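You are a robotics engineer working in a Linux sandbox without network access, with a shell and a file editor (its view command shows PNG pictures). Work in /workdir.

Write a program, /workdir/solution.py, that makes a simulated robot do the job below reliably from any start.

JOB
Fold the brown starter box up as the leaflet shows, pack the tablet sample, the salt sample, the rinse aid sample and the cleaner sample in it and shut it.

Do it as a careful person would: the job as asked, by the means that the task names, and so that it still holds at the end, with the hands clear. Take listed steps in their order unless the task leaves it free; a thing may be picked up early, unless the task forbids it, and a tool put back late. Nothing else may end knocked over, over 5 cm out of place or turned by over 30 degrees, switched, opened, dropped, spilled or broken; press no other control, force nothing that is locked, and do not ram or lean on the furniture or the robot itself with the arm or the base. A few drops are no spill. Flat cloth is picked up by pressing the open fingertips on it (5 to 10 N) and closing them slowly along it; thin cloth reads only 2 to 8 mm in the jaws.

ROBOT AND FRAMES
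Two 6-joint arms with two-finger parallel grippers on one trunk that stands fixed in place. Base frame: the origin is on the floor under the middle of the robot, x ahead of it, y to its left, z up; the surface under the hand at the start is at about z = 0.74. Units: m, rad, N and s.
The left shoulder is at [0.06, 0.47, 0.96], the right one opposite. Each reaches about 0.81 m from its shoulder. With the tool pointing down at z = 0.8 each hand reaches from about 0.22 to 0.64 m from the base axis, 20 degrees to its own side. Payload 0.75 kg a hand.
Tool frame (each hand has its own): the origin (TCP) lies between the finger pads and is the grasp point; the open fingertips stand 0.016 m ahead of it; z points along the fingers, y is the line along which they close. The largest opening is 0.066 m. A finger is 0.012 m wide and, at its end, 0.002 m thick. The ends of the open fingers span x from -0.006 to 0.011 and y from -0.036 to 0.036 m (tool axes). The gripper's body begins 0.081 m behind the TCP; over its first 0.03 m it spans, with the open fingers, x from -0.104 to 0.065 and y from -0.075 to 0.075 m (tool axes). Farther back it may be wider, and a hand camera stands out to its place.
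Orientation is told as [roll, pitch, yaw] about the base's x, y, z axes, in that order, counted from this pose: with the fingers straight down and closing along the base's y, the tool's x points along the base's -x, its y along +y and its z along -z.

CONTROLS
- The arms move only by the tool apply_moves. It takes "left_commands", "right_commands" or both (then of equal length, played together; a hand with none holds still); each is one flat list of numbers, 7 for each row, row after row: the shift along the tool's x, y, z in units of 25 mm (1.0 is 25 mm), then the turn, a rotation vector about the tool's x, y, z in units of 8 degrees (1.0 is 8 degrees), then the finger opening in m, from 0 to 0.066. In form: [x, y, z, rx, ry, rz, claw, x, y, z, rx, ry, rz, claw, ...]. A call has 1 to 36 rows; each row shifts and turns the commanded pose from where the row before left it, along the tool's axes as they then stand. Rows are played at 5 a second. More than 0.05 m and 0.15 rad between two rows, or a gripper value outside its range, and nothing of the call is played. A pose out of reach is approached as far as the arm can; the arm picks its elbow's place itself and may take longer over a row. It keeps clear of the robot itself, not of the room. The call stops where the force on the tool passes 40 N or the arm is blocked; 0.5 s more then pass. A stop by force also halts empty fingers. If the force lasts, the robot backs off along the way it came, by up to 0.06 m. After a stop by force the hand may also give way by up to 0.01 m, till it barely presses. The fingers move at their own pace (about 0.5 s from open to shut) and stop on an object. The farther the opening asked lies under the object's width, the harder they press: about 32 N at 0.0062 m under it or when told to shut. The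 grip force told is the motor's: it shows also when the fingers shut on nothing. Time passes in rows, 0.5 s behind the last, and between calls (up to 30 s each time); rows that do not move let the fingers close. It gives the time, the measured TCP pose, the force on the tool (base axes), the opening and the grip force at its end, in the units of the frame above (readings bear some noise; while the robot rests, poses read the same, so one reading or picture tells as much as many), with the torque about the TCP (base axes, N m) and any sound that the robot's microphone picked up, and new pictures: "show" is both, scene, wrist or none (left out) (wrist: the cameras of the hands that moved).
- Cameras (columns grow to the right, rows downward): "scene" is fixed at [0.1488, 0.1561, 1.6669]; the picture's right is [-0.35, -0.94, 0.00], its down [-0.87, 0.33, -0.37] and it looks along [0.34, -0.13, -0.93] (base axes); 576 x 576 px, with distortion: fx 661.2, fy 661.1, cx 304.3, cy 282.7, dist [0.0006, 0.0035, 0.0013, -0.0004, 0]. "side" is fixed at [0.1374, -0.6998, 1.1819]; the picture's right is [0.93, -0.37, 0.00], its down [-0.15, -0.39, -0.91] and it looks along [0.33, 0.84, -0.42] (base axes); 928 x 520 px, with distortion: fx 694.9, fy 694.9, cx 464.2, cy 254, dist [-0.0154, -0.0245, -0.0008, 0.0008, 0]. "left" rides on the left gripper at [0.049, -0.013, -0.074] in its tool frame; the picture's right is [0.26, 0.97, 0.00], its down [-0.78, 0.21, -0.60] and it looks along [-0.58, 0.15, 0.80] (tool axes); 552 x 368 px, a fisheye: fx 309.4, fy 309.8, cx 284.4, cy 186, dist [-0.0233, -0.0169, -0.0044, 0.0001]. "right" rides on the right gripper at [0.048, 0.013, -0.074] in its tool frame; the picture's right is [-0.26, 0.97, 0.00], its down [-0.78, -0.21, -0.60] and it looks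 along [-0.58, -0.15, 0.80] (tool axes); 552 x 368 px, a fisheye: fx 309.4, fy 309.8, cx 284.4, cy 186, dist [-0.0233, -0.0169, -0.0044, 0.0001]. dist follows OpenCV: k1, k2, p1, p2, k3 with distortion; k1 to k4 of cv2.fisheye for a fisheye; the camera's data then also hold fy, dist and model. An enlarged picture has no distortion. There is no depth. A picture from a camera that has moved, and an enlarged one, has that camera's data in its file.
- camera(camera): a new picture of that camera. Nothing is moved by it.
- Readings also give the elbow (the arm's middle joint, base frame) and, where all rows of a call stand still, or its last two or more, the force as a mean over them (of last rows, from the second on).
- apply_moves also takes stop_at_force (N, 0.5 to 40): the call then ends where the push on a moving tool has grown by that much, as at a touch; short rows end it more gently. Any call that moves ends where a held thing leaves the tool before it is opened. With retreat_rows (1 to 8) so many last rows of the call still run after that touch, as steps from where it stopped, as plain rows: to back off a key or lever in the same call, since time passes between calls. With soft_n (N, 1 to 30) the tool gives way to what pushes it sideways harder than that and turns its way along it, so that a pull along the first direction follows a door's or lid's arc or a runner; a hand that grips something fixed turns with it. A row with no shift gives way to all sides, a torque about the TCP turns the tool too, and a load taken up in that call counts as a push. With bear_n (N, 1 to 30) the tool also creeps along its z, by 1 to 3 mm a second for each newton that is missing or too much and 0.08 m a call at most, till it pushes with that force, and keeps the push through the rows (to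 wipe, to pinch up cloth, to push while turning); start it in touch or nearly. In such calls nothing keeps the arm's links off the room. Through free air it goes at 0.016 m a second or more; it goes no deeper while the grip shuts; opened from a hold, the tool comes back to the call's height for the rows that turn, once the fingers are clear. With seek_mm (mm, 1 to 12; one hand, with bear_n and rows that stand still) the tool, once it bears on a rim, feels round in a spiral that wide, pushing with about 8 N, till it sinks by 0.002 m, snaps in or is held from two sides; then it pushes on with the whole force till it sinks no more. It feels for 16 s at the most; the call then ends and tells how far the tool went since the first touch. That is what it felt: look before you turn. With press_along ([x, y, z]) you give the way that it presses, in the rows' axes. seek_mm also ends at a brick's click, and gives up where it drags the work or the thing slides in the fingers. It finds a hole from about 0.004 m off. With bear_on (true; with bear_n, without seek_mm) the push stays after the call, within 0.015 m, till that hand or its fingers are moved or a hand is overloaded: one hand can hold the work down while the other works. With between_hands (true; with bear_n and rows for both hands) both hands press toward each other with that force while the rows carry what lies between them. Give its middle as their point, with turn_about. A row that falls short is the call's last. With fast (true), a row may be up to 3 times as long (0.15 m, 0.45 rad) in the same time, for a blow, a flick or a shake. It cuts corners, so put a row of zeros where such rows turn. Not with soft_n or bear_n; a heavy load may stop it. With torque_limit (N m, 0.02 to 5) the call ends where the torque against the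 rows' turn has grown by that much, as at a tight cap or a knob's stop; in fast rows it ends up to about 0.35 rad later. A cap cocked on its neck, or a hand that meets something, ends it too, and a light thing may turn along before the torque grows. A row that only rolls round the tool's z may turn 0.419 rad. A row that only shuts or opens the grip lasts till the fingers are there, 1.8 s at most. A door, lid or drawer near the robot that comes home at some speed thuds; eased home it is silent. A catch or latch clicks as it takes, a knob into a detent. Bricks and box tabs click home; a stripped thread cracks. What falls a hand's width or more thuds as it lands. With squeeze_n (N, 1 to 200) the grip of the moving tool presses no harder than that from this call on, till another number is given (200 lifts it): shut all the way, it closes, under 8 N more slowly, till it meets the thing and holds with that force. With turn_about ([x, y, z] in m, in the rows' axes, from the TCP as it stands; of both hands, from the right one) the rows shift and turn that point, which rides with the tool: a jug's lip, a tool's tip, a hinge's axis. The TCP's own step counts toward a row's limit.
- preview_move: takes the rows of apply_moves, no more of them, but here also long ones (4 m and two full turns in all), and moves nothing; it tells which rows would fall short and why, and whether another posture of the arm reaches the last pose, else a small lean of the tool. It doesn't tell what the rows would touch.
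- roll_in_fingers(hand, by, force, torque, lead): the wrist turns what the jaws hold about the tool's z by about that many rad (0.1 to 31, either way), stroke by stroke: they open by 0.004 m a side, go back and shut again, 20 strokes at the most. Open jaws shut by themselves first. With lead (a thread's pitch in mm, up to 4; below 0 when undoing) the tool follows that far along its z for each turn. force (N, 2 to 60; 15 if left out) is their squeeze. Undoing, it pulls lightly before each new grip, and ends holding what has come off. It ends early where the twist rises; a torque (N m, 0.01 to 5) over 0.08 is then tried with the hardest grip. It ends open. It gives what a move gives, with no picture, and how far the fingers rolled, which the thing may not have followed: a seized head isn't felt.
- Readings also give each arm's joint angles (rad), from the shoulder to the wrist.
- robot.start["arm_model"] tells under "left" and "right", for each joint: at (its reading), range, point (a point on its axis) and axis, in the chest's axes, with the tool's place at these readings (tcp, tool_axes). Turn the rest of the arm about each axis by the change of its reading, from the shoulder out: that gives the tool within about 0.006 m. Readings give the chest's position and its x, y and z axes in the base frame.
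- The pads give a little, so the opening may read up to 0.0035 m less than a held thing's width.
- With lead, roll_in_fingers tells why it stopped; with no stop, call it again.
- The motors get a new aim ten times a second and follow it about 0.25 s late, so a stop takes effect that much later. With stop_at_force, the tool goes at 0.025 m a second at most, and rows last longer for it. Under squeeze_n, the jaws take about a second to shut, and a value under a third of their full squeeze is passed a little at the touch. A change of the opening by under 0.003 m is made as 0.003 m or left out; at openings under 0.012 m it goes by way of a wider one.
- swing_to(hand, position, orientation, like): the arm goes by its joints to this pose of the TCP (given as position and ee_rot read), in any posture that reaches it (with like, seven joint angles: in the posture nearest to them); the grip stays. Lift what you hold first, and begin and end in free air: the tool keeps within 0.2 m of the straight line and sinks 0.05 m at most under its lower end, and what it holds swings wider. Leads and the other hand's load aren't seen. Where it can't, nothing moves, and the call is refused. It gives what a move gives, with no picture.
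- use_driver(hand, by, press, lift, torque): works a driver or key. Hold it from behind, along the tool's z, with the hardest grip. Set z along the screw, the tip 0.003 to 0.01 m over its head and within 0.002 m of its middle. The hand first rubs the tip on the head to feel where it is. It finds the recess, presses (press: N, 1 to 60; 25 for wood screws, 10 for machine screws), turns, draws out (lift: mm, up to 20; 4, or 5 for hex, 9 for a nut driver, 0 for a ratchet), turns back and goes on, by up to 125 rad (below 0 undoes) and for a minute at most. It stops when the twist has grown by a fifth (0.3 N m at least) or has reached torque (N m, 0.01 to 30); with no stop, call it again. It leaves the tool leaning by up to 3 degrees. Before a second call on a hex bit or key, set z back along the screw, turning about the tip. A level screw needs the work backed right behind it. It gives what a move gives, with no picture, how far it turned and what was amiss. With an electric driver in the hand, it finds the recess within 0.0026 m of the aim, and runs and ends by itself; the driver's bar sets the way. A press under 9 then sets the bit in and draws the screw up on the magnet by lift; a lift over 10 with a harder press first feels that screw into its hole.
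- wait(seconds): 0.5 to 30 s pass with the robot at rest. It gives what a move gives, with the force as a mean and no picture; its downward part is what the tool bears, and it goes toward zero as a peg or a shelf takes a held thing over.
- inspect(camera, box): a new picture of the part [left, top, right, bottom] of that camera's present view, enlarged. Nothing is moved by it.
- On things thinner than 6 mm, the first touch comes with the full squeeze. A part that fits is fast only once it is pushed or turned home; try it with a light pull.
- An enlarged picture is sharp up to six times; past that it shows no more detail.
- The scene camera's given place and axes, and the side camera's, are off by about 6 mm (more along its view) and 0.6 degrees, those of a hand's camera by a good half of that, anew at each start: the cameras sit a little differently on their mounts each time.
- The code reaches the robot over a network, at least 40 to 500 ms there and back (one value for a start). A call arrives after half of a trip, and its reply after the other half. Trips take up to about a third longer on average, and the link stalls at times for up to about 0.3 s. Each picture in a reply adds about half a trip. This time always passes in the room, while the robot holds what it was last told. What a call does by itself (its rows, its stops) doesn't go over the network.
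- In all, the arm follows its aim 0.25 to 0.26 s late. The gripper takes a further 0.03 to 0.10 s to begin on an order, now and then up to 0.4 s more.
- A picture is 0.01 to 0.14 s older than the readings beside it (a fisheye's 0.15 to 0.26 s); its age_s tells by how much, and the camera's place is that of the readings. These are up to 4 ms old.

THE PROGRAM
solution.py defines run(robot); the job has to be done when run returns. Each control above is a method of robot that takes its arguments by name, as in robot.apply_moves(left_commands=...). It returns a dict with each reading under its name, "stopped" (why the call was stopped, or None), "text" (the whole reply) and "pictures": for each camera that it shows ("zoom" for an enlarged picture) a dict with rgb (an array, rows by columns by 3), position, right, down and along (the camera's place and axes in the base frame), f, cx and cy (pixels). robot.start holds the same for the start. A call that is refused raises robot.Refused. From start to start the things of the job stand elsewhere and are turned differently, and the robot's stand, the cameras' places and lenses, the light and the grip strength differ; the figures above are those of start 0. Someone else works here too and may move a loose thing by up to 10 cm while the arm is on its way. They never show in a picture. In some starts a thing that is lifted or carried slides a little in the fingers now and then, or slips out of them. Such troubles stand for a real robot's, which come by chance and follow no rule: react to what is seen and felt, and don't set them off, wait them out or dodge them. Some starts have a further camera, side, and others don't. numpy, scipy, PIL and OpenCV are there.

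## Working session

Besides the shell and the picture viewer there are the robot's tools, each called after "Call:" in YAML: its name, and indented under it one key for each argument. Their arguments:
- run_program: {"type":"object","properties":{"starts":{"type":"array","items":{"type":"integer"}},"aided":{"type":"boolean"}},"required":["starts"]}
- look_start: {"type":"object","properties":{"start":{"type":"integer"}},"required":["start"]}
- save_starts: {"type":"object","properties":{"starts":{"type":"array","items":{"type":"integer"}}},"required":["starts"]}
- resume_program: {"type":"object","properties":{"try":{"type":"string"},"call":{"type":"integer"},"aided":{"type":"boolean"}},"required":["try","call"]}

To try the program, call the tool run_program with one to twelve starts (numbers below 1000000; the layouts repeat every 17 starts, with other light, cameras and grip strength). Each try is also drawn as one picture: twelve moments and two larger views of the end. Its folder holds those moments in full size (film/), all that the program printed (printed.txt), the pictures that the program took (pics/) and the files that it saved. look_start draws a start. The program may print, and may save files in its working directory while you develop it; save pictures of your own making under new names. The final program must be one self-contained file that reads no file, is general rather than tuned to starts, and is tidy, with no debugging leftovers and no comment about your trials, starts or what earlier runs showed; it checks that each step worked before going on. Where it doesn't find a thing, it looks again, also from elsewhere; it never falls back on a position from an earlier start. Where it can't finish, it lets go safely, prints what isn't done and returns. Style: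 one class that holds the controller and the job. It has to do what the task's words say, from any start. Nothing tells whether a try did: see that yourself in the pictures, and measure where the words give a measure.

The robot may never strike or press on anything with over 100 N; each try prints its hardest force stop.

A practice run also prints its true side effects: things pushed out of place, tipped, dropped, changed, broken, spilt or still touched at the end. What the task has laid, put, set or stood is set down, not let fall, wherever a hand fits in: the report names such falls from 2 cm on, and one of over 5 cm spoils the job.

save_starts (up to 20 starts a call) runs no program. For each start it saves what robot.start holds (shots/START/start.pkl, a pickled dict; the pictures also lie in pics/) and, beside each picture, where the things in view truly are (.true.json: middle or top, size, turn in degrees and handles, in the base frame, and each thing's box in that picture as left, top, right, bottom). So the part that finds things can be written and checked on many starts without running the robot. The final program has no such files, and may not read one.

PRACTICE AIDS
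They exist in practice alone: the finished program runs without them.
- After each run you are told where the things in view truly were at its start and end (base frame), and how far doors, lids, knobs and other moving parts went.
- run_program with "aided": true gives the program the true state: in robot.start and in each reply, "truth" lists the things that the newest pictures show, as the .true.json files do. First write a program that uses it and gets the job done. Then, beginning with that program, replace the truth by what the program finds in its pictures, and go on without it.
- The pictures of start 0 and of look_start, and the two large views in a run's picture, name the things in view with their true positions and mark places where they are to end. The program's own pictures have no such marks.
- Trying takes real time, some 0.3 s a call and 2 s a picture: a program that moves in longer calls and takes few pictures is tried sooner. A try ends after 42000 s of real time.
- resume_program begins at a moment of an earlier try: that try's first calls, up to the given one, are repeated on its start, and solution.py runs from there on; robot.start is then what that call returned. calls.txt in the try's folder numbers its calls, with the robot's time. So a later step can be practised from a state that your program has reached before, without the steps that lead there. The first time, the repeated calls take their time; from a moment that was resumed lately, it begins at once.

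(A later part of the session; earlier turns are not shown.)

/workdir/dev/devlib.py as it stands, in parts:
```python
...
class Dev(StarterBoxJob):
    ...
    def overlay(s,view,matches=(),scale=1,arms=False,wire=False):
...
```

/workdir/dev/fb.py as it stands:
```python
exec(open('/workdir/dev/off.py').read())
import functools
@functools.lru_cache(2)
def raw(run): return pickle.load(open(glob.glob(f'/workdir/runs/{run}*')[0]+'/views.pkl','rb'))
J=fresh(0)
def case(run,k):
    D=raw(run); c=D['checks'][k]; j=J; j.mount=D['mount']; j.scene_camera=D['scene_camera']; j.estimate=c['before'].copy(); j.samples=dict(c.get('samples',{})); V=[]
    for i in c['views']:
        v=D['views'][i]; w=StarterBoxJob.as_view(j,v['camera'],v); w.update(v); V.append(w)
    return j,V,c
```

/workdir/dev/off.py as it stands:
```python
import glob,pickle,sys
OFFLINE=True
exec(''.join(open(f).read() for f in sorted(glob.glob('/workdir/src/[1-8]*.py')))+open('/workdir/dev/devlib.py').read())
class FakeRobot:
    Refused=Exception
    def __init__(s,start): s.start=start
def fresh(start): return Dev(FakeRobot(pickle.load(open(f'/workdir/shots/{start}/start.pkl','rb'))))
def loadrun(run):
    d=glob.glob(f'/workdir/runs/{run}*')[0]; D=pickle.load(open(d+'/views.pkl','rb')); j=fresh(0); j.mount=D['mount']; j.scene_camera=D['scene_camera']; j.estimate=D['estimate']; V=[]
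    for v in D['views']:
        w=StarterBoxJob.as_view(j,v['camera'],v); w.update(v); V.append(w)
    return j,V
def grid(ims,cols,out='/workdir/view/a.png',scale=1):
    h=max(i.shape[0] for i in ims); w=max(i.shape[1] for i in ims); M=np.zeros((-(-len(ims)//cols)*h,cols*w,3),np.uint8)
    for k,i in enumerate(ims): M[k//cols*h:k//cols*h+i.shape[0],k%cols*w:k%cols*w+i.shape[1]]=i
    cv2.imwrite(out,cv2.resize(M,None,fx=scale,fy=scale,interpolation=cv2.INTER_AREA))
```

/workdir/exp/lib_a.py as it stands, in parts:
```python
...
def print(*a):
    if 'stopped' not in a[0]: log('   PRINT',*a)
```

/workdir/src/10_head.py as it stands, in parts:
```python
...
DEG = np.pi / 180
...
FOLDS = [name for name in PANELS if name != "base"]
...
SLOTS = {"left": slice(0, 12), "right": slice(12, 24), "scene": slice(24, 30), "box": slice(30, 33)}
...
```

```bash
cd /workdir; cat dev/devlib.py
```

```text
import pickle, builtins, time
np.set_printoptions(precision=2,suppress=True,linewidth=200)
_LOG=open('log.txt','w') if not globals().get('OFFLINE') else None
def log(*a): builtins.print(*a,file=_LOG,flush=True)
TN={'front wall':'front','wall top':'top','inner wall':'inner','back wall':'back','lid':'lid','lid flap':'flap'}
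for _s,_m in(('right','+'),('left','-')): TN.update({_s+' side':'side'+_m,_s+' front ear':'ear'+_m,_s+' back ear':'rear'+_m,_s+' lid wing':'wing'+_m})
class Spy:
    def __init__(s,r,n=0): s.r=r; s.n=n; s.start=r.start; s.Refused=r.Refused; s.T={}; s.fresh={}; s.recent=set(); s.note(r.start)
    def look_near(s,j): pass
    def note(s,r):
        t=r.get('truth') or []
        if isinstance(t,dict): t=t['things']
        s.fresh={}
        for x in t:
            n=x['name'].replace('brown starter box ',''); s.fresh[TN.get(n,n.replace('brown starter ',''))]=x
        s.T.update(s.fresh); s.recent|=set(s.fresh)
    def __getattr__(s,k):
        def f(**a):
            r=getattr(s.r,k)(**a); s.n+=1
            if r.get('pictures'): s.note(r)
            if r.get('stopped'): log('   STOP call',s.n,r['stopped'][:75])
            for l in r.get('text','').split('\n'):
                if any(w in l for w in('sound','heard','click','short','microphone','reach')): log('   TEXT call',s.n,l.replace('approached as far as the arm can','')[:130])
            return r
        return f
KEEP=('estimate','sent','aim','heading','trim','push','width','mount','scene_camera')
class Dev(StarterBoxJob):
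    def __init__(s,robot,state=None):
        s.shots=0; s.views=[]
        if state is None: super().__init__(Spy(robot))
        else:
            st=pickle.loads(state); s.__dict__.update(st); s.robot=Spy(robot,st['_n']); s.robot.T={**st.get('_T',{}),**s.robot.T}; s.edges=s.cut_edges(); s.grids=s.panel_grids()
            s.scene_camera['rgb']=np.zeros((576,576,3),np.uint8)
    def checkpoint(s,name):
        st={k:v for k,v in s.__dict__.items() if k not in('robot','edges','grids','views','shots','checks')}; st['_n']=s.robot.n; st['_T']=s.robot.T
        st['scene_camera']={k:v for k,v in s.scene_camera.items() if k!='rgb'}; st['reply']={k:v for k,v in s.reply.items() if k not in('pictures','arm_model','truth')}
        open(f'ck_{name}.pkl','wb').write(pickle.dumps(st))
    def as_view(s,camera,picture):
        v=super().as_view(camera,picture); s.views.append(dict({k:x for k,x in v.items() if k not in('brown','light')},T=dict(s.robot.T),fresh=list(s.robot.fresh),est=s.estimate.copy(),n=s.robot.n)); return v
    def dump(s): pickle.dump(dict(views=s.views,mount=s.mount,scene_camera=s.scene_camera,estimate=s.estimate,checks=getattr(s,'checks',[])),open('views.pkl','wb'))
    def rep(s,h,f=0,tag=''):
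        q=s.joints(h); p=s.in_box(s.tip(h,f)); a=s.in_box(s.tip(h,f,s.aim[h],s.width[h]))
        log('t%.0f c%d'%(s.reply['time'],s.robot.n),tag,h,'aim',a.round(1),'tip',p.round(1),'dq',np.degrees(q-s.aim[h]).round(1),'F',s.reply[h+'_contact_force'],'w',s.reply[h+'_width'])
    def truth(s,P=None,size=0.36,tag=''):
        v=s.look('scene',s.on_box(0,0,0) if P is None else P,size); t=s.robot.fresh
        log('   TRUE',tag,{k:x['now'] for k,x in t.items() if 'now' in x and abs(x['now'])>0.5},[t['box'][k] for k in('centre','yaw','tilt')] if 'box' in t else ''); return v
    def adopt(s):
        T=s.robot.T; b=T['box']; yaw=b['yaw']*DEG
        if not hasattr(s,'gauge'): s.gauge=(s.estimate[SLOTS['box']][:2]-b['centre'][:2]) if not getattr(s,'ops',0) else np.array([.003,.001])
        s.estimate[SLOTS['box']]=[*(s.gauge+b['centre'][:2]),yaw]
        for k in FOLDS:
            if k in s.robot.recent: s.estimate[SLOTS[k]]=T[k]['now']*DEG
    def side(s,P,size):
        c=s.sidecam; d=np.array(P)-c['position']; z=d@c['along']
        u=c['cx']+c['f']*(d@c['right'])/z; v=c['cy']+c['f']*(d@c['down'])/z
        H,W=520,928; hh=size/2*c['f']/z; hw=hh*W/H
        u=np.clip(u,hw,W-hw); v=np.clip(v,hh,H-hh)
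        return s.robot.inspect(camera='side',box=[int(u-hw),int(v-hh),int(u+hw),int(v+hh)])
    def overlay(s,view,matches=(),scale=1,arms=False,wire=False):
        im=cv2.resize(np.ascontiguousarray(view['rgb'][:,:,::-1]),None,fx=scale,fy=scale,interpolation=cv2.INTER_CUBIC)
        px=lambda q:(int((q[0]+.5)*scale),int((q[1]+.5)*scale))
        if arms:
            m=cv2.resize(s.hidden_by_arms(view),None,fx=scale,fy=scale)>0.5; cs,_=cv2.findContours(m.astype(np.uint8),cv2.RETR_LIST,cv2.CHAIN_APPROX_NONE); cv2.drawContours(im,cs,-1,(255,255,0),1)
        if wire:
            for n,(sh,ax) in s.panel_frames().items():
                c=np.array(PANELS[n][3],float); c=np.vstack([np.linspace(a,b,6) for a,b in zip(c,np.roll(c,-1,0))]); P=sh+np.c_[c,c[:,0]*0]*MM@ax.T
                cv2.polylines(im,[np.array([px(q) for q in s.project(view,P)])],True,(255,255,255),1)
        for m in matches:
            if m['view'] is view:
                for q,g,f in zip(m['targets'],m['good'],m['found']): cv2.circle(im,px(q),1,(0,255,0) if g else (0,0,255) if f else (255,0,0),-1)
        return im
def devrun(robot,cls,state=None):
    d=cls(robot,state)
    if state is None and 'side' in robot.start['pictures']: d.sidecam={k:v for k,v in robot.start['pictures']['side'].items() if k!='rgb'}
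    try: d.main()
    except Exception:
        import traceback; log(traceback.format_exc()[-500:] if not isinstance(__import__('sys').exc_info()[1],Unfinished) else 'UNFINISHED'); builtins.print('EXC')
    finally: d.dump()
```

```bash
cd /workdir; cat src/40_fold*
```

```text
    # ------------------------------------------------------------------ folding

    def near(self):
        """The sign of the box's x on the side toward the robot."""
        return 1 if np.cos(self.yaw()) < 0 else -1

    def front_hand(self):
        return "left" if self.near() > 0 else "right"

    def lid_hand(self):
        return OTHER[self.front_hand()]

    def angle(self, name):
        return self.estimate[SLOTS[name]][0] / DEG

    def crease(self, name, along):
        """A point on a panel's crease, with the level direction from the panel toward it."""
        _, pivot, axis, _, _ = PANELS[name]
        spot = np.where(np.array(axis) == 0, pivot, along)
        return self.on_box(*spot, CARD / 2), about_z(self.yaw()) @ np.array([-axis[1], axis[0], 0.0]) * -1

    def drag(self, goal, spots):
        """Slide the box to a place (x, y, yaw) with one shut fingertip of each hand."""
        start = self.estimate[SLOTS["box"]].copy()
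        change = np.r_[goal[:2] - start[:2], wrap(goal[2] - start[2])]
        press, tools, poses = -UP * 5.0, {}, {hand: [(self.aim[hand], 0.0)] for hand in HANDS}

        def at(share, spot):
            x, y, yaw = start + change * share
            return np.array([x, y, TABLE]) + about_z(yaw) @ np.array([*spot, CARD + 0.5]) * MM

        for hand, spot in spots.items():
            options, card, arm = [], self.obstacles(), self.arm_points(OTHER[hand], poses[OTHER[hand]][:1])
            for tilt in range(5, 46, 5):
                for roll in range(-90, 91, 45):
                    tool = attitude(self.bearing(hand, at(0.5, spot)), tilt, roll)
                    lacks = self.crowding(hand, self.posture(hand, at(0, spot), tool), 0.0, card, arm)
                    options.append((abs(tilt - 15) / 10 + abs(roll) / 45 + 2 * lacks.sum(), 0,
                                    [(at(share, spot), tool, 0.0, FREE) for share in (0, 1)]))
            _, stops, poses[hand] = self.choose(hand, options)
            point, tools[hand], _, _ = stops[0]
            self.come_down(hand, (point + UP * 0.008, tools[hand], 0.0, FREE))
            self.settle(hand, 1.5 * MM)
            self.play({hand: self.line_track(hand, [(point + UP * 0.002, tools[hand], 0.0, FREE),
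                                                    (point, tools[hand], 0.0, press)], 0.003)})
        # The arms give by some millimetres before the card follows.
        offset = {hand: (self.tip(hand) - at(0, spot)) * [1, 1, 0] + unit(at(1, spot) - at(0, spot))
                  * min(0.008, np.linalg.norm(at(1, spot) - at(0, spot))) for hand, spot in spots.items()}
        count = 2 + int(max(np.linalg.norm(at(1, spot) - at(0, spot)) for spot in spots.values()) / 0.005)
        self.play({hand: [(self.posture(hand, at(share, spot) + offset[hand], tools[hand]), 0.0, press)
                          for share in np.linspace(0, 1, count)[1:]] for hand, spot in spots.items()})
        for _ in range(3):
            miss = {hand: (at(1, spot) + offset[hand] - self.tip(hand)) * [1, 1, 0] for hand, spot in spots.items()}
            if max(np.linalg.norm(value) for value in miss.values()) < 0.003:
                break
            self.play({hand: self.line_track(hand, [(self.tip(hand, 0, self.aim[hand]) + miss[hand], tools[hand], 0.0,
                                                     press)], 0.003) for hand in spots})
        self.play({hand: self.line_track(hand, [(self.tip(hand), tools[hand], 0.0, press)], 0.004) for hand in spots})
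        self.estimate[SLOTS["box"]] = start + change
        for hand in spots:
            self.withdraw(hand)

    def prying_stops(self, hand, hinge, edge, top):
        """The attitudes in which one fingertip can stand on the table at a flat edge and rise with it about a hinge."""
        inward, length, options = unit((hinge - edge) * [1, 1, 0]), np.linalg.norm((hinge - edge)[:2]), []
        for flip in (1, -1):
            for tilt in (22, 16, 10):
                for lean in range(-40, 41, 4):
                    tool = straddling(inward, tilt, lean, flip)
                    foot = np.r_[hinge[:2], TABLE + abs(tool[2] @ [4.8, 0, 0.4]) * MM]
                    options.append((abs(tilt - 16) / 3 + abs(lean) / 12, -flip,
                                    [(foot + self.swept(inward, angle)[0] * length, tool, 0.05, FREE)
                                     for angle in (0, 1, 2, *np.arange(4, top + 1, 2))]))
        return self.rate(hand, options, self.obstacles(self.carried("front")))

    def pry(self, hand, hinge, edge, spots, top, force):
        """Break a crease of the flat card: butt an edge far from it against a fingertip, and lift that by friction."""
        other, inward = OTHER[hand], unit((hinge - edge) * [1, 1, 0])
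        _, finger, stops, poses = self.prying_stops(hand, hinge, edge, top)
        start, tool, width, _ = stops[0]
        poses += [(q + 2 * force * self.tip_jacobian(hand, q).T @ inward / STIFFNESS, width) for q, _ in poses]
        shove = unit((self.hold_down(other, spots, poses, 12, (0.0,)) - start) * [1, 1, 0])
        self.come_down(hand, (start - inward * 0.005 + UP * 0.008, tool, width, FREE), finger)
        self.settle(hand)
        held, press = self.aim[other], self.push[other]

        def both(rows):
            """Each row: the fingertip's place, and its push ahead and up. The holding hand pushes against it."""
            self.play({hand: [(self.posture(hand, point, tool, finger, width), width, shove * ahead + UP * up)
                              for point, ahead, up in rows],
                       other: [(held, 0.0, press - shove * ahead * 0.65) for _, ahead, _ in rows]})

        rows = [(start - inward * 0.004 + UP * height, 0, up) for height, up in ((0.004, 0), (0.001, 0), (0, -2), (0, -5))]
        rows += [(start, force * share, -5) for share in (0.2, 0.4, 0.6, 0.8, 1, 1, 1, 1, 1)]
        both(rows)
        both([(start, force, up) for up in (-4, -3, -2, -1, 0)])
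        arc = [(point, force, force * (0.25 - (point - hinge)[2] / ((hinge - point) @ inward))) for point, _, _, _ in stops[1:]]
        both(arc)
        self.reply = self.robot.wait(seconds=2)
        self.note_step()
        both(arc[::-2][:-3] + [(arc[5][0], force * share, 0) for share in (0.7, 0.4, 0.1, 0)])
        self.withdraw(hand, -inward * 0.012)
        self.withdraw(other)

    def tilt_box(self, name, along, walls, top):
        """Break a flat panel's crease: hold the panel down, take a side wall in the jaws and tilt the box about that crease."""
        hand, plans = self.front_hand(), []
        hinge, inward = self.crease(name, along)
        for wall in walls:
            grip = self.on_panel(wall, 114 if wall.endswith("+") else -114, -15 if name.startswith("side") else 15)
            options = []
            for flip in (1, -1):
                for lean in range(-44, 45, 4):
                    tool = straddling(self.crease(wall, 0)[1], 90 - self.angle(wall), lean, flip)
                    stops = []
                    for angle in np.linspace(0, top, 13):
                        swing = turn(np.cross(inward, UP) * angle * DEG)
                        stops.append((hinge + swing @ (grip - hinge) + UP * angle / top * 0.004, swing @ tool, 0.0, FREE))
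                    options.append((abs(lean) / 12, 0, stops))
            plans.append((*self.rate(hand, options, self.obstacles([wall])), wall))
        _, _, stops, poses, wall = min(plans, key=lambda plan: plan[0])
        spot = self.in_box(hinge - inward * 0.008)[:2]
        self.hold_down(OTHER[hand], [(0, spot)], poses, 12, (0.0,))
        point, tool, _, _ = stops[0]
        self.come_down(hand, (point - tool[:, 2] * 0.035, tool, 0.036, FREE))
        self.settle(hand)
        self.glide(hand, point)
        self.set_width(hand, 0.0, squeeze_n=200)
        self.doubtful = [wall, *self.carried(name)]
        self.trace(hand, stops[2::2], most=1.0)
        self.reply = self.robot.wait(seconds=2)
        self.note_step()
        self.play({hand: self.line_track(hand, stops[-2:4:-1])})
        self.withdraw(OTHER[hand])
        self.play({hand: self.line_track(hand, stops[4::-1])})
        self.set_width(hand, 0.03)
        self.estimate[SLOTS[name]] = 0.6 * (top - 14) * DEG
        self.withdraw(hand, -tool[:, 2] * 0.035)

    @staticmethod
    def swept(inward, angle):
        """Along a panel that is folded by an angle, and the way that it moves on."""
        c, s = np.cos(angle * DEG), np.sin(angle * DEG)
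        return UP * s - inward * c, UP * c + inward * s

    def lifting_stops(self, hinge, inward, edge, tool, width):
        """Stops at which the flat of the outer finger takes a raised edge along till its panel is steep."""
        reach = edge - hinge
        length, first = np.linalg.norm(reach), np.arctan2(reach[2], -reach @ inward) / DEG
        down = unit(tool[:, 2] - np.cross(inward, UP) * (np.cross(inward, UP) @ tool[:, 2]))
        below = min(0.013, (edge[2] - TABLE - 0.002 - abs(tool[2] @ [0.0048, 0, 0.0004])) / -down[2])
        stops = [(edge + down * below - inward * 0.013, tool, width, FREE)]
        for angle in (first, *np.arange(first + 12, 65, 18), max(72, first + 5)):
            outward, forward = self.swept(inward, angle)
            bite = np.interp(angle, (20, 60), (4.5, 1.0))
            stops.append((hinge + outward * length + down * below, tool, width, forward * (angle > first) * 1.5 - outward * bite))
        return stops

    def fold_over(self, hand, name, along, edge, peak, spots, dwell=8.0, width=0.03):
        """Lift a cracked panel by its edge and press it far over, for it to stand up when it has sprung back."""
        hinge, inward = self.crease(name, along)
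        radius, options = np.linalg.norm(edge - hinge) - 0.012, []
        for flip in (1, -1):
            for tilt in (28, 22, 16, 10):
                for lean in range(-40, 41, 4):
                    stops = self.lifting_stops(hinge, inward, edge, straddling(inward, tilt, lean, flip), width)
                    for angle in (*np.arange(95, peak - 5, 22), peak, peak):
                        outward, forward = self.swept(inward, angle)
                        stops.append((hinge + outward * radius - forward * 0.003,
                                      straddling(inward, min(tilt, 15), lean, flip), width, forward * (0.04 + angle / 2000) / radius))
                    options.append(((28 - tilt) / 3 + abs(lean) / 12, -flip, stops))
        finger, stops, poses = self.choose(hand, options, self.obstacles(self.carried(name)))
        self.hold_down(OTHER[hand], spots, poses)
        self.come_down(hand, stops[0], finger)
        self.settle(hand)
        self.doubtful = self.carried(name)
        self.glide(hand, *stops[1], 0.003, finger)
        self.trace(hand, stops[2:], finger, 0.004)
        self.reply = self.robot.wait(seconds=dwell)
        self.estimate[SLOTS[name]] = 0.58 * peak * DEG
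        self.withdraw(hand, UP * 0.025 - inward * 0.02)
        self.withdraw(OTHER[hand])

    def carried(self, name):
        """A panel and all that hang on it."""
        return [name] + [other for child in FOLDS if PANELS[child][0] == name for other in self.carried(child)]

    def on_panel(self, name, x, y):
        shift, axes = self.panel_frames()[name]
        return shift + axes @ [x * MM, y * MM, 0]

    def fold_ear(self, hand, name, spots, peak=135, dwell=4.0):
        """Turn an ear far round into the box. It is pushed low down, lest its side wall give way instead."""
        sign, end = (1 if name.endswith("+") else -1), (-1 if name.startswith("ear") else 1)
        shift, axes = self.panel_frames()[PANELS[name][0]]
        outward, along = about_z(self.yaw()) @ [sign, 0, 0], about_z(self.yaw()) @ [0, end, 0]
        first, options = self.angle(name), []

        def stop(angle, way, flip, width, force):
            c, s = np.cos(angle * DEG), np.sin(angle * DEG)
            forward = axes @ [0, -end * s, c]
            point = shift + axes @ np.array([sign * 100, end * (68 + 44 * c), 44 * s]) * MM - forward * 0.002
            point[2] = TABLE + np.interp(angle, (first, peak), (19, 10)) * MM
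            y = unit(np.cross(way, np.cross(UP, forward))) * flip
            return point, np.stack([np.cross(y, way), y, way], 1), width, forward * force

        for out in (6, 10, 14):
            for lean in (15, 20, 25, 30, 35):
                way = unit(-UP - outward * np.tan(out * DEG) - along * np.tan(lean * DEG))
                for flip in (1, -1):
                    stops = [stop(first - 16, way, flip, 0.04, 0), stop(first, way, flip, 0.025, 0.3)]
                    stops += [stop(angle, way, flip, 0.016, 0.8) for angle in (*np.linspace(first, peak, 7)[1:], peak)]
                    finger = -1 if stops[1][1][:, 1] @ outward < 0 else 1
                    options.append((abs(out - 10) / 3 + abs(lean - 25) / 5, finger, stops))
        finger, stops, poses = self.choose(hand, options, self.obstacles([name, PANELS[name][0]]))
        self.hold_down(OTHER[hand], spots, poses)
        self.doubtful = self.carried(PANELS[name][0])
        self.come_down(hand, stops[0], finger)
        self.trace(hand, stops[1:], finger, most=3.0)
        self.estimate[SLOTS[name]] = 0.58 * peak * DEG
        self.reply = self.robot.wait(seconds=dwell)
        self.glide(hand, *stops[-4][:2], width=0.02, finger=finger)
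        self.withdraw(hand, -stops[-4][1][:, 2] * 0.04)
        self.withdraw(OTHER[hand])

    def hold_wall(self, hand, places, poses):
        """Take a side wall between the jaws and hold it upright, leaning away from the other hand in the given poses."""
        plans, arm = [], self.arm_points(OTHER[hand], poses)
        for name in ("side+", "side-"):
            options = []
            for along in places:
                hinge, inward = self.crease(name, along)
                top = hinge + self.swept(inward, (self.angle(name) + 90) / 2)[0] * 0.045
                for flip in (1, -1):
                    for lean in range(-48, 49, 4):
                        tool = straddling(inward, 0, lean, flip)
                        slant = -tool[1, 2] * SIDE[hand]
                        if slant > 0.3:
                            options.append((abs(slant - 0.55) * 20 + abs(along - places[0]) / 5, 0,
                                            [(point, tool, 0.036, FREE) for point in (top - UP * 0.016, hinge + UP * 0.029 - inward * 0.0025)]))
            plans.append(self.rate(hand, options, self.obstacles(self.carried(name)), arm))
        (point, tool, width, _), (upright, _, _, _) = min(plans, key=lambda plan: plan[0])[2]
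        self.come_down(hand, (point + UP * 0.03, tool, width, FREE))
        self.settle(hand)
        self.glide(hand, point)
        self.set_width(hand, 0.0, squeeze_n=200)
        self.glide(hand, upright, step=0.002)
        self.glide(hand, upright, push=-UP * 9)

    def release_wall(self, hand):
        self.play({hand: [(self.aim[hand], 0.0, FREE), (self.aim[hand], 0.03, FREE), (self.aim[hand], 0.03, FREE)]})
        self.withdraw(hand)

    def is_rolled(self, least):
        return self.angle("top") + self.angle("inner") > least

    def rolling_stops(self):
        """The inner finger's way over the front wall and down: y, z, tilt, opening, and its push ahead and up."""
        inward = self.crease("front", 0)[1]
        if self.is_rolled(70):
            # A rolled wall that has sprung back is first righted by the outer finger.
            first = min(self.angle("front"), 84)
            way = [(-29.5 - radius * np.cos(angle * DEG), 42 + max(5, radius * np.sin(angle * DEG)), 45, 60, 0, 0)
                   for radius, angle in zip((50, 38, 38, 38), (first - 18, *np.linspace(first - 4, 84, 3)))]
            way += [(-37, 56, 25, 45, 0.5, 0), (-39, 43, 14, 40, 0.5, -2), (-39, 35, 8, 39, 0, -3)]
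        else:
            _, y, z = self.in_box(self.on_panel("inner", 0, -165.5))
            way = [(min(y - 20, -112), min(z - 12, 72), 28, 48, 0, 0), (-98, 74, 28, 48, 1, 0), (-78, 77, 28, 48, 1.5, 0),
                   (-62, 78, 28, 48, 2, 0), (-49, 72, 28, 52, 2, -1), (-41, 62, 25, 56, 1.5, -2),
                   (-38, 51, 20, 58, 0.5, -2.5), (-39, 43, 15, 58, 0.5, -3), (-39, 35, 10, 50, 0, -3)]
        way += [(-39, 27, 3, 39, 0, -3), (-40, 19, -5, 37, 0, -2), (-42, 13, -12, 37, 0, -1)]
        options = [(abs(lean) / 12, flip,
                    [(self.on_box(0, y, z), straddling(inward, tilt, lean, flip), width * MM, inward * on + UP * up)
                     for y, z, tilt, width, on, up in way]) for flip in (1, -1) for lean in range(-18, 19, 6)]
        return self.choose(self.front_hand(), options, self.obstacles(self.carried("front")))

    def roll_front(self):
        """Roll the wall top and the inner wall over the ears, squeeze the tabs over their slots and press them home.

        A side wall is held upright: it stops the front wall from leaning in and swinging the ears into the way."""
        hand, inward = self.front_hand(), self.crease("front", 0)[1]
        finger, stops, poses = self.rolling_stops()
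        self.hold_wall(OTHER[hand], (15, 25), poses)
        self.doubtful = [*self.carried("side+"), *self.carried("side-"), *self.carried("front")]
        self.come_down(hand, stops[0], finger)
        self.play({hand: [(self.aim[hand], stops[0][2], FREE)]}, squeeze_n=200)
        self.trace(hand, stops[1:], finger)

        def clamp(tilt, order):
            tool = turn(np.cross(inward, UP) * (tilt + 12) * DEG) @ stops[-1][1]
            point = self.on_box(0, -73, 47) + straddling(inward, tilt, 0, 1)[:, 2] * 0.032
            goal = self.posture(hand, point, tool, -finger, max(order, 0.011))
            self.play({hand: [(q, order, FREE) for q in np.linspace(self.aim[hand], goal, 4)[[1, 2, 3, 3, 3]]]})
            return tool

        # The squeeze takes the tabs over their slots; tilting the shut jaws then drags the inner wall down.
        upright = [clamp(*setting) for setting in ((-12, 0.03), (-6, 0.025), (1, 0), (1, 0))][-1]
        wall = self.tip(hand) * [1, 1, 0] + UP * TABLE - inward * 0.001
        for tilt in (-6, -12, -16, -20):
            if self.clicks < 2:
                clamp(tilt, 0)
                self.note_clamp(hand, tilt)
        self.set_width(hand, 0.03)
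        self.play({hand: self.line_track(hand, [(wall + UP * height, upright, 0.03, FREE) for height in (0.025, 0.06)])})
        if self.clicks < 2:
            self.set_width(hand, 0.0)
            self.settle(hand)
            self.glide(hand, wall + UP * 0.05, step=0.003)
            for force in (6, 12, 18, 24):
                if self.clicks < 2:
                    self.play({hand: [(self.aim[hand], 0.0, -UP * force)] * 3})
        for name, angle in (("side+", 89), ("side-", 89), ("ear+", 90), ("ear-", 90), ("front", 90), ("top", 80), ("inner", 99)):
            self.estimate[SLOTS[name]] = angle * DEG
        self.withdraw(hand)
        self.release_wall(OTHER[hand])

    def note_clamp(self, hand, tilt):
        pass

    # ------------------------------------------------------------------ the lid

    def raise_back(self, top):
        """Lift the lid by a wing, which turns between the pads, till the back wall's crease has given way."""
        hand, options, kept = self.lid_hand(), [], self.estimate.copy()
        for name, sign in (("wing+", 1), ("wing-", -1)):
            path, self.estimate = [], kept.copy()
            for angle in np.linspace(self.angle("back"), top, 8):
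                self.estimate[SLOTS["back"]], self.estimate[SLOTS["lid"]] = angle * DEG, 0.2 * angle * DEG
                axes = self.panel_frames()[name][1]
                path.append((self.on_panel(name, sign * 103, 170), axes[:, 0] * -sign, axes[:, 1], axes[:, 2], angle))
            for flip in (1, -1):
                for slip in (0.8, 0.9, 1.0):
                    stops = []
                    for point, root, along, normal, angle in path:
                        lean = (10 + slip * angle) * DEG
                        way = root * np.cos(lean) - along * np.sin(lean)
                        stops.append((point, np.stack([np.cross(normal * flip, way), normal * flip, way], 1), 0.0, along * 1.0))
                    options.append((abs(slip - 0.8) * 10, 0, stops))
        self.estimate = kept
        _, stops, poses = self.choose(hand, options)
        # The full tray is held down by a light press on a sample, as near to where it is lifted as there is room.
        height, lifted = min(size[2] for _, size in self.samples.values()), self.in_box(stops[-1][0])
        spots = [self.in_box(np.r_[place[:2], TABLE] + about_z(place[2])[:, 0] * shift)[:2]
                 for place, size in self.samples.values() for shift in (-0.014, 0, 0.014) if size[2] == height]
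        spots = [((lifted[1] - y) / 8 + abs(lifted[0] - x) / 20, (x, y)) for x, y in spots]
        self.estimate[SLOTS["back"]], self.estimate[SLOTS["lid"]] = top * DEG, 0.3 * top * DEG
        try:
            self.hold_down(OTHER[hand], spots, poses, 10, (0.012,), CARD + height)
        finally:
            self.estimate = kept
        self.doubtful = ["rear+", "rear-", *self.carried("back")]
        point, tool, _, _ = stops[0]
        self.come_down(hand, (point - tool[:, 2] * 0.03, tool, 0.04, FREE))
        self.settle(hand)
        self.glide(hand, point)
        self.set_width(hand, 0.0, squeeze_n=8)
        self.trace(hand, stops[1:], most=2.0)
        self.reply = self.robot.wait(seconds=4)
        self.trace(hand, [(point, tool, width, FREE) for point, tool, width, _ in stops[-2:-4:-1]], most=1.0)
        self.set_width(hand, 0.04)
        self.withdraw(hand, -stops[-3][1][:, 2] * 0.04)
        self.estimate[SLOTS["back"]] = 0.5 * top * DEG
        self.withdraw(OTHER[hand])

    def on_lid(self, angle, radius, height):
        """A point (mm) beside the lid, when the back wall is upright and the lid folded by an angle; and the way it shuts."""
        hinge, inward = self.crease("back", 0)
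        outward, forward = self.swept(inward, 90 + angle)
        return hinge + UP * 0.045 + (outward * radius - forward * height) * MM, forward

    def lowering_stops(self):
        """One finger pushes the back wall up and the lid far over; the other finger ends behind the back wall."""
        hinge, inward = self.crease("back", 0)
        reach = self.on_panel("lid", 0, 249.5) - hinge
        first = np.arctan2(reach[2], -reach @ inward) / DEG
        options = []
        for flip in (1, -1):
            for lean in range(-24, 25, 6):
                tool = straddling(inward, 48, lean, flip)
                ramp = (inward * np.sin(20 * DEG) - UP * np.cos(20 * DEG)) * 0.028 - inward * 0.003
                stops = [(hinge + reach + ramp - inward * back, tool, 0.02, FREE) for back in (0.025, 0.005)]
                for angle in np.linspace(first, 66, 4)[1:]:
                    outward, forward = self.swept(inward, angle)
                    stops.append((hinge + outward * 0.177 + ramp, tool, 0.02, forward * 0.4 - outward * 0.5))
                outward, forward = self.swept(inward, 82)
                stops.append((hinge + outward * 0.14 - forward * 0.003, tool, 0.03, forward * 0.5))
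                for angle, radius in ((10, 82), (22, 64), (35, 54), (47, 48), (57, 48), (64, 48), (64, 48)):
                    point, forward = self.on_lid(angle, radius, 2.5)
                    stops.append((point, straddling(inward, 44, lean, flip), 0.057, forward * 70 / radius))
                options.append((abs(lean) / 8, flip, stops))
        return self.choose(self.lid_hand(), options)

    def tucking_stops(self, arm):
        """From the top of the front wall round the flap; then one finger on the lid and one bending the flap in."""
        inward = self.crease("front", 0)[1]
        round_flap = [(-67, 48, 55, 0), (-72, 54, 55, 0), (-100, 62, 50, 0), (-95, 125, 35, 0), (-40, 150, 15, 40)]
        tuck = [(48, 25, 66, 0), (62, 25, 66, 0), (67, 25, 66, 0), (67, 32, 50, 0.6), (67, 40, 38, 1.4), (72, 40, 38, 1.4),
                (77.5, 40, 38, 1.4), (78.5, 28, 46, 0), (80, 15, 60, 0), (85, 12, 62, 0), (90, 10, 62, 0)]
        options = []
        for flip in (1, -1):
            for lean in range(-24, 25, 6):
                stops = [(self.on_box(0, y, z), straddling(inward, tilt, lean, flip), width * MM, FREE)
                         for y, z, tilt, width in round_flap]
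                for angle, tilt, width, squeeze in tuck:
                    point, forward = self.on_lid(angle, 98, 2)
                    stops.append((point, straddling(inward, tilt - 90 + max(angle, 67), lean, flip), width * MM,
                                  forward * 0.6 * (angle > 62) + inward * squeeze))
                options.append((abs(lean) / 6, flip, stops))
        return self.choose(self.front_hand(), options, None, arm)

    def shut_lid(self):
        """Fold the lid down, tuck the springy flap in behind the front wall, and press the lid home."""
        front, rear, inward = self.front_hand(), self.lid_hand(), self.crease("front", 0)[1]
        pusher, lowering, poses = self.lowering_stops()
        finger, stops, _ = self.tucking_stops(self.arm_points(rear, poses[-1:]))
        point, tool, _, _ = stops[0]
        self.come_down(front, (point + UP * 0.008, tool, 0.0, FREE))
        self.settle(front)
        self.play({front: self.line_track(front, [(point + UP * 0.001, tool, 0.0, FREE), (point, tool, 0.0, -UP * 2),
                                                  (point, tool, 0.0, -UP * 5)], 0.003)})
        self.doubtful = ["rear+", "rear-", *self.carried("back")]
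        self.come_down(rear, lowering[0], pusher)
        self.trace(rear, lowering[1:], pusher, most=2.0)
        self.play({front: self.line_track(front, stops[:2], 0.002, finger)})
        self.note_step()
        self.play({front: self.line_track(front, stops[2:6], 0.012, finger)})
        self.settle(front)
        self.note_step()
        self.note_lid()
        self.trace(front, stops[6:], finger, 0.004, most=2.5)
        self.estimate[SLOTS["back"]] = self.estimate[SLOTS["lid"]] = self.estimate[SLOTS["flap"]] = 90 * DEG
        self.reply = self.robot.wait(seconds=8)
        self.withdraw(rear, UP * 0.01 + inward * 0.015)
        self.withdraw(front)

    def note_step(self):
        pass

    def note_lid(self):
        pass
```

```bash
cd /workdir; cat > /tmp/a.py <<'E'
exec(open('/workdir/dev/fb.py').read())
for run in sorted(glob.glob('/workdir/runs/104_*')+glob.glob('/workdir/runs/094_*')):
    r=run.split('/')[-1]; D=raw(r); print(r,len(D['checks']),len(D['views']),end='; ')
D=raw('104_start9')
for k,c in enumerate(D['checks']):
    d=c['truth']-c['before']
    print(k,c['op'],len(c['views']),(d[30:33]*[1e3,1e3,57.3]).round(0),' '.join('%s %.0f>%.0f'%(n,c['before'][SLOTS[n]][0]/DEG,c['truth'][SLOTS[n]][0]/DEG) for n in FOLDS if abs(d[SLOTS[n]][0])>3*DEG))
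E
python3 /tmp/a.py
```

```text
094_start0 33 144; 094_start10 39 160; 094_start11 36 153; 094_start14 38 157; 094_start16 36 166; 094_start5 10 53; 094_start7 34 152; 094_start9 37 146; 104_start1 29 120; 104_start12 36 158; 104_start13 30 121; 104_start15 40 176; 104_start2 28 120; 104_start4 38 163; 104_start5 28 120; 104_start6 29 117; 104_start8 30 118; 104_start9 37 167; 0 cal 1 [0. 0. 0.] 
1 drag 1 [21.  6.  6.] 
2 drag 1 [10.  5.  3.] 
3 pry 3 [ 0. -1.  0.] 
4 drag 1 [5. 1. 1.] 
5 fold_over side- 3 [2. 0. 1.] side- 93>86 ear- 1>-12 rear- 0>-12
6 drag 1 [ 6. -2.  0.] 
7 tilt_box side+ 3 [-1.  0. -1.] 
8 fold_over side+ 3 [-1. -1.  0.] ear+ 0>-29 rear+ 1>-33
9 drag 1 [ 4.  5. -1.] 
10 fold_ear ear+ 3 [1. 0. 0.] side+ 92>80 ear+ 78>75
11 fold_ear rear+ 3 [0. 0. 0.] side+ 80>75
12 drag 1 [ 8. -0.  1.] 
13 fold_ear ear- 3 [ 3. -1.  9.] side- 86>69 ear- 78>71 rear- -12>-4
14 drag 1 [ 9. -0.  1.] 
15 fold_ear rear- 3 [2. 1. 0.] side- 69>74
16 pry 3 [ 1. -1.  0.] front 8>0 top 0>7
17 pry 3 [-1. -2. -1.] front 8>16 top 7>10
18 fold_over front 3 [ 1. -1.  0.] front 58>47 ear- 71>76
19 roll_front 3 [-6. -3. -1.] 
20 drag 1 [ 5.  3. -1.] 
21 tilt_box wing- 3 [-1. -1.  0.] 
22 fold_over wing- 3 [ 0. -1.  0.] 
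23 drag 1 [ 1. -1. -1.] 
24 tilt_box wing+ 3 [-1.  0.  0.] 
25 fold_over wing+ 3 [1. 1. 1.] wing+ 95>101
26 drag 1 [6. 2. 0.] 
27 tilt_box flap 3 [-3.  2.  0.] 
28 fold_over flap 3 [-1. -1. -1.] 
29 pack rinse aid 1 [-6.  3. -1.] 
30 pull_sample cleaner 1 [0. 0. 0.] 
31 pack cleaner 1 [0. 0. 0.] 
32 pack tablet 1 [0. 0. 0.] 
33 pull_sample salt 1 [0. 0. 0.] 
34 pack salt 1 [0. 0. 0.] 
35 raise_back 3 [ 0. -6.  2.] back 35>26 rear+ 78>84
36 shut_lid 3 [ 3. -5.  0.] lid 90>94 flap 90>86 rear+ 84>89 rear- 81>90
```

```bash
cd /workdir; cat > /tmp/a.py <<'E'
exec(open('/workdir/dev/fb.py').read())
ims=[]
for k in (3,13,17):
    j,V,c=case('104_start9',k); j.estimate=c['truth']
    ims+=[j.overlay(v) for v in V]
grid(ims,3)
E
python3 /tmp/a.py
```

```text
(no output)
```

View /workdir/view/a.png

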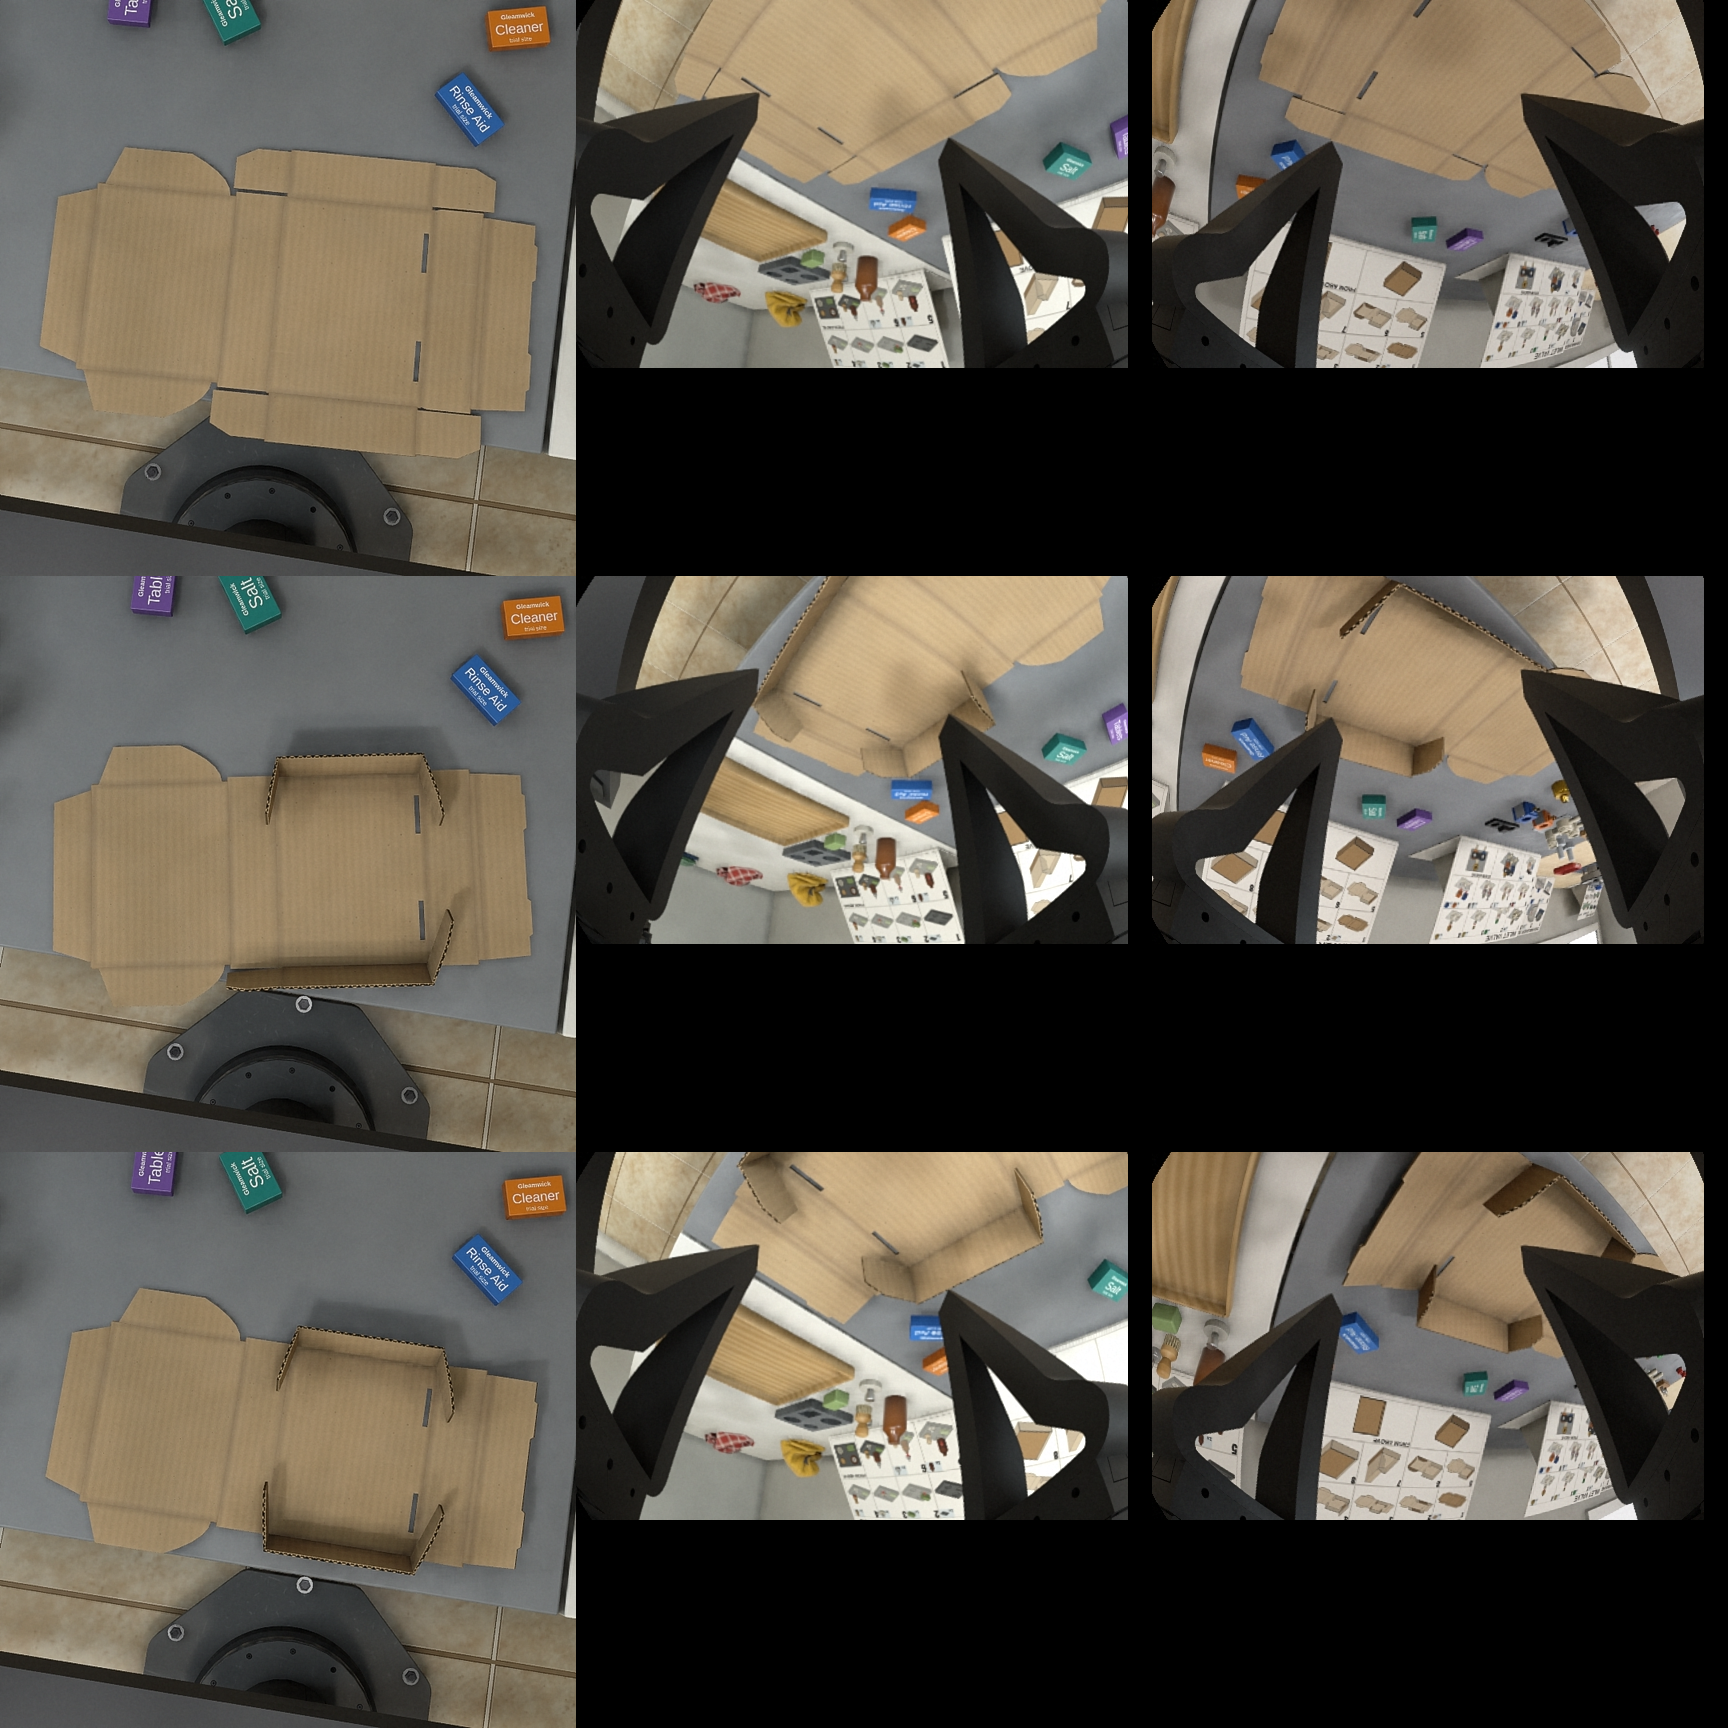

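```bash
cd /workdir; cat > /tmp/a.py <<'E'
exec(open('/workdir/dev/fb.py').read())
ims=[]
for k in (18,28,35,36):
    j,V,c=case('104_start9',k); j.estimate=c['truth']
    ims+=[j.overlay(v)[:430] if i else cv2.resize(j.overlay(v),(430,430),interpolation=cv2.INTER_AREA) for i,v in enumerate(V)]
grid(ims,3,scale=.85)
E
python3 /tmp/a.py
```

```text
(no output)
```

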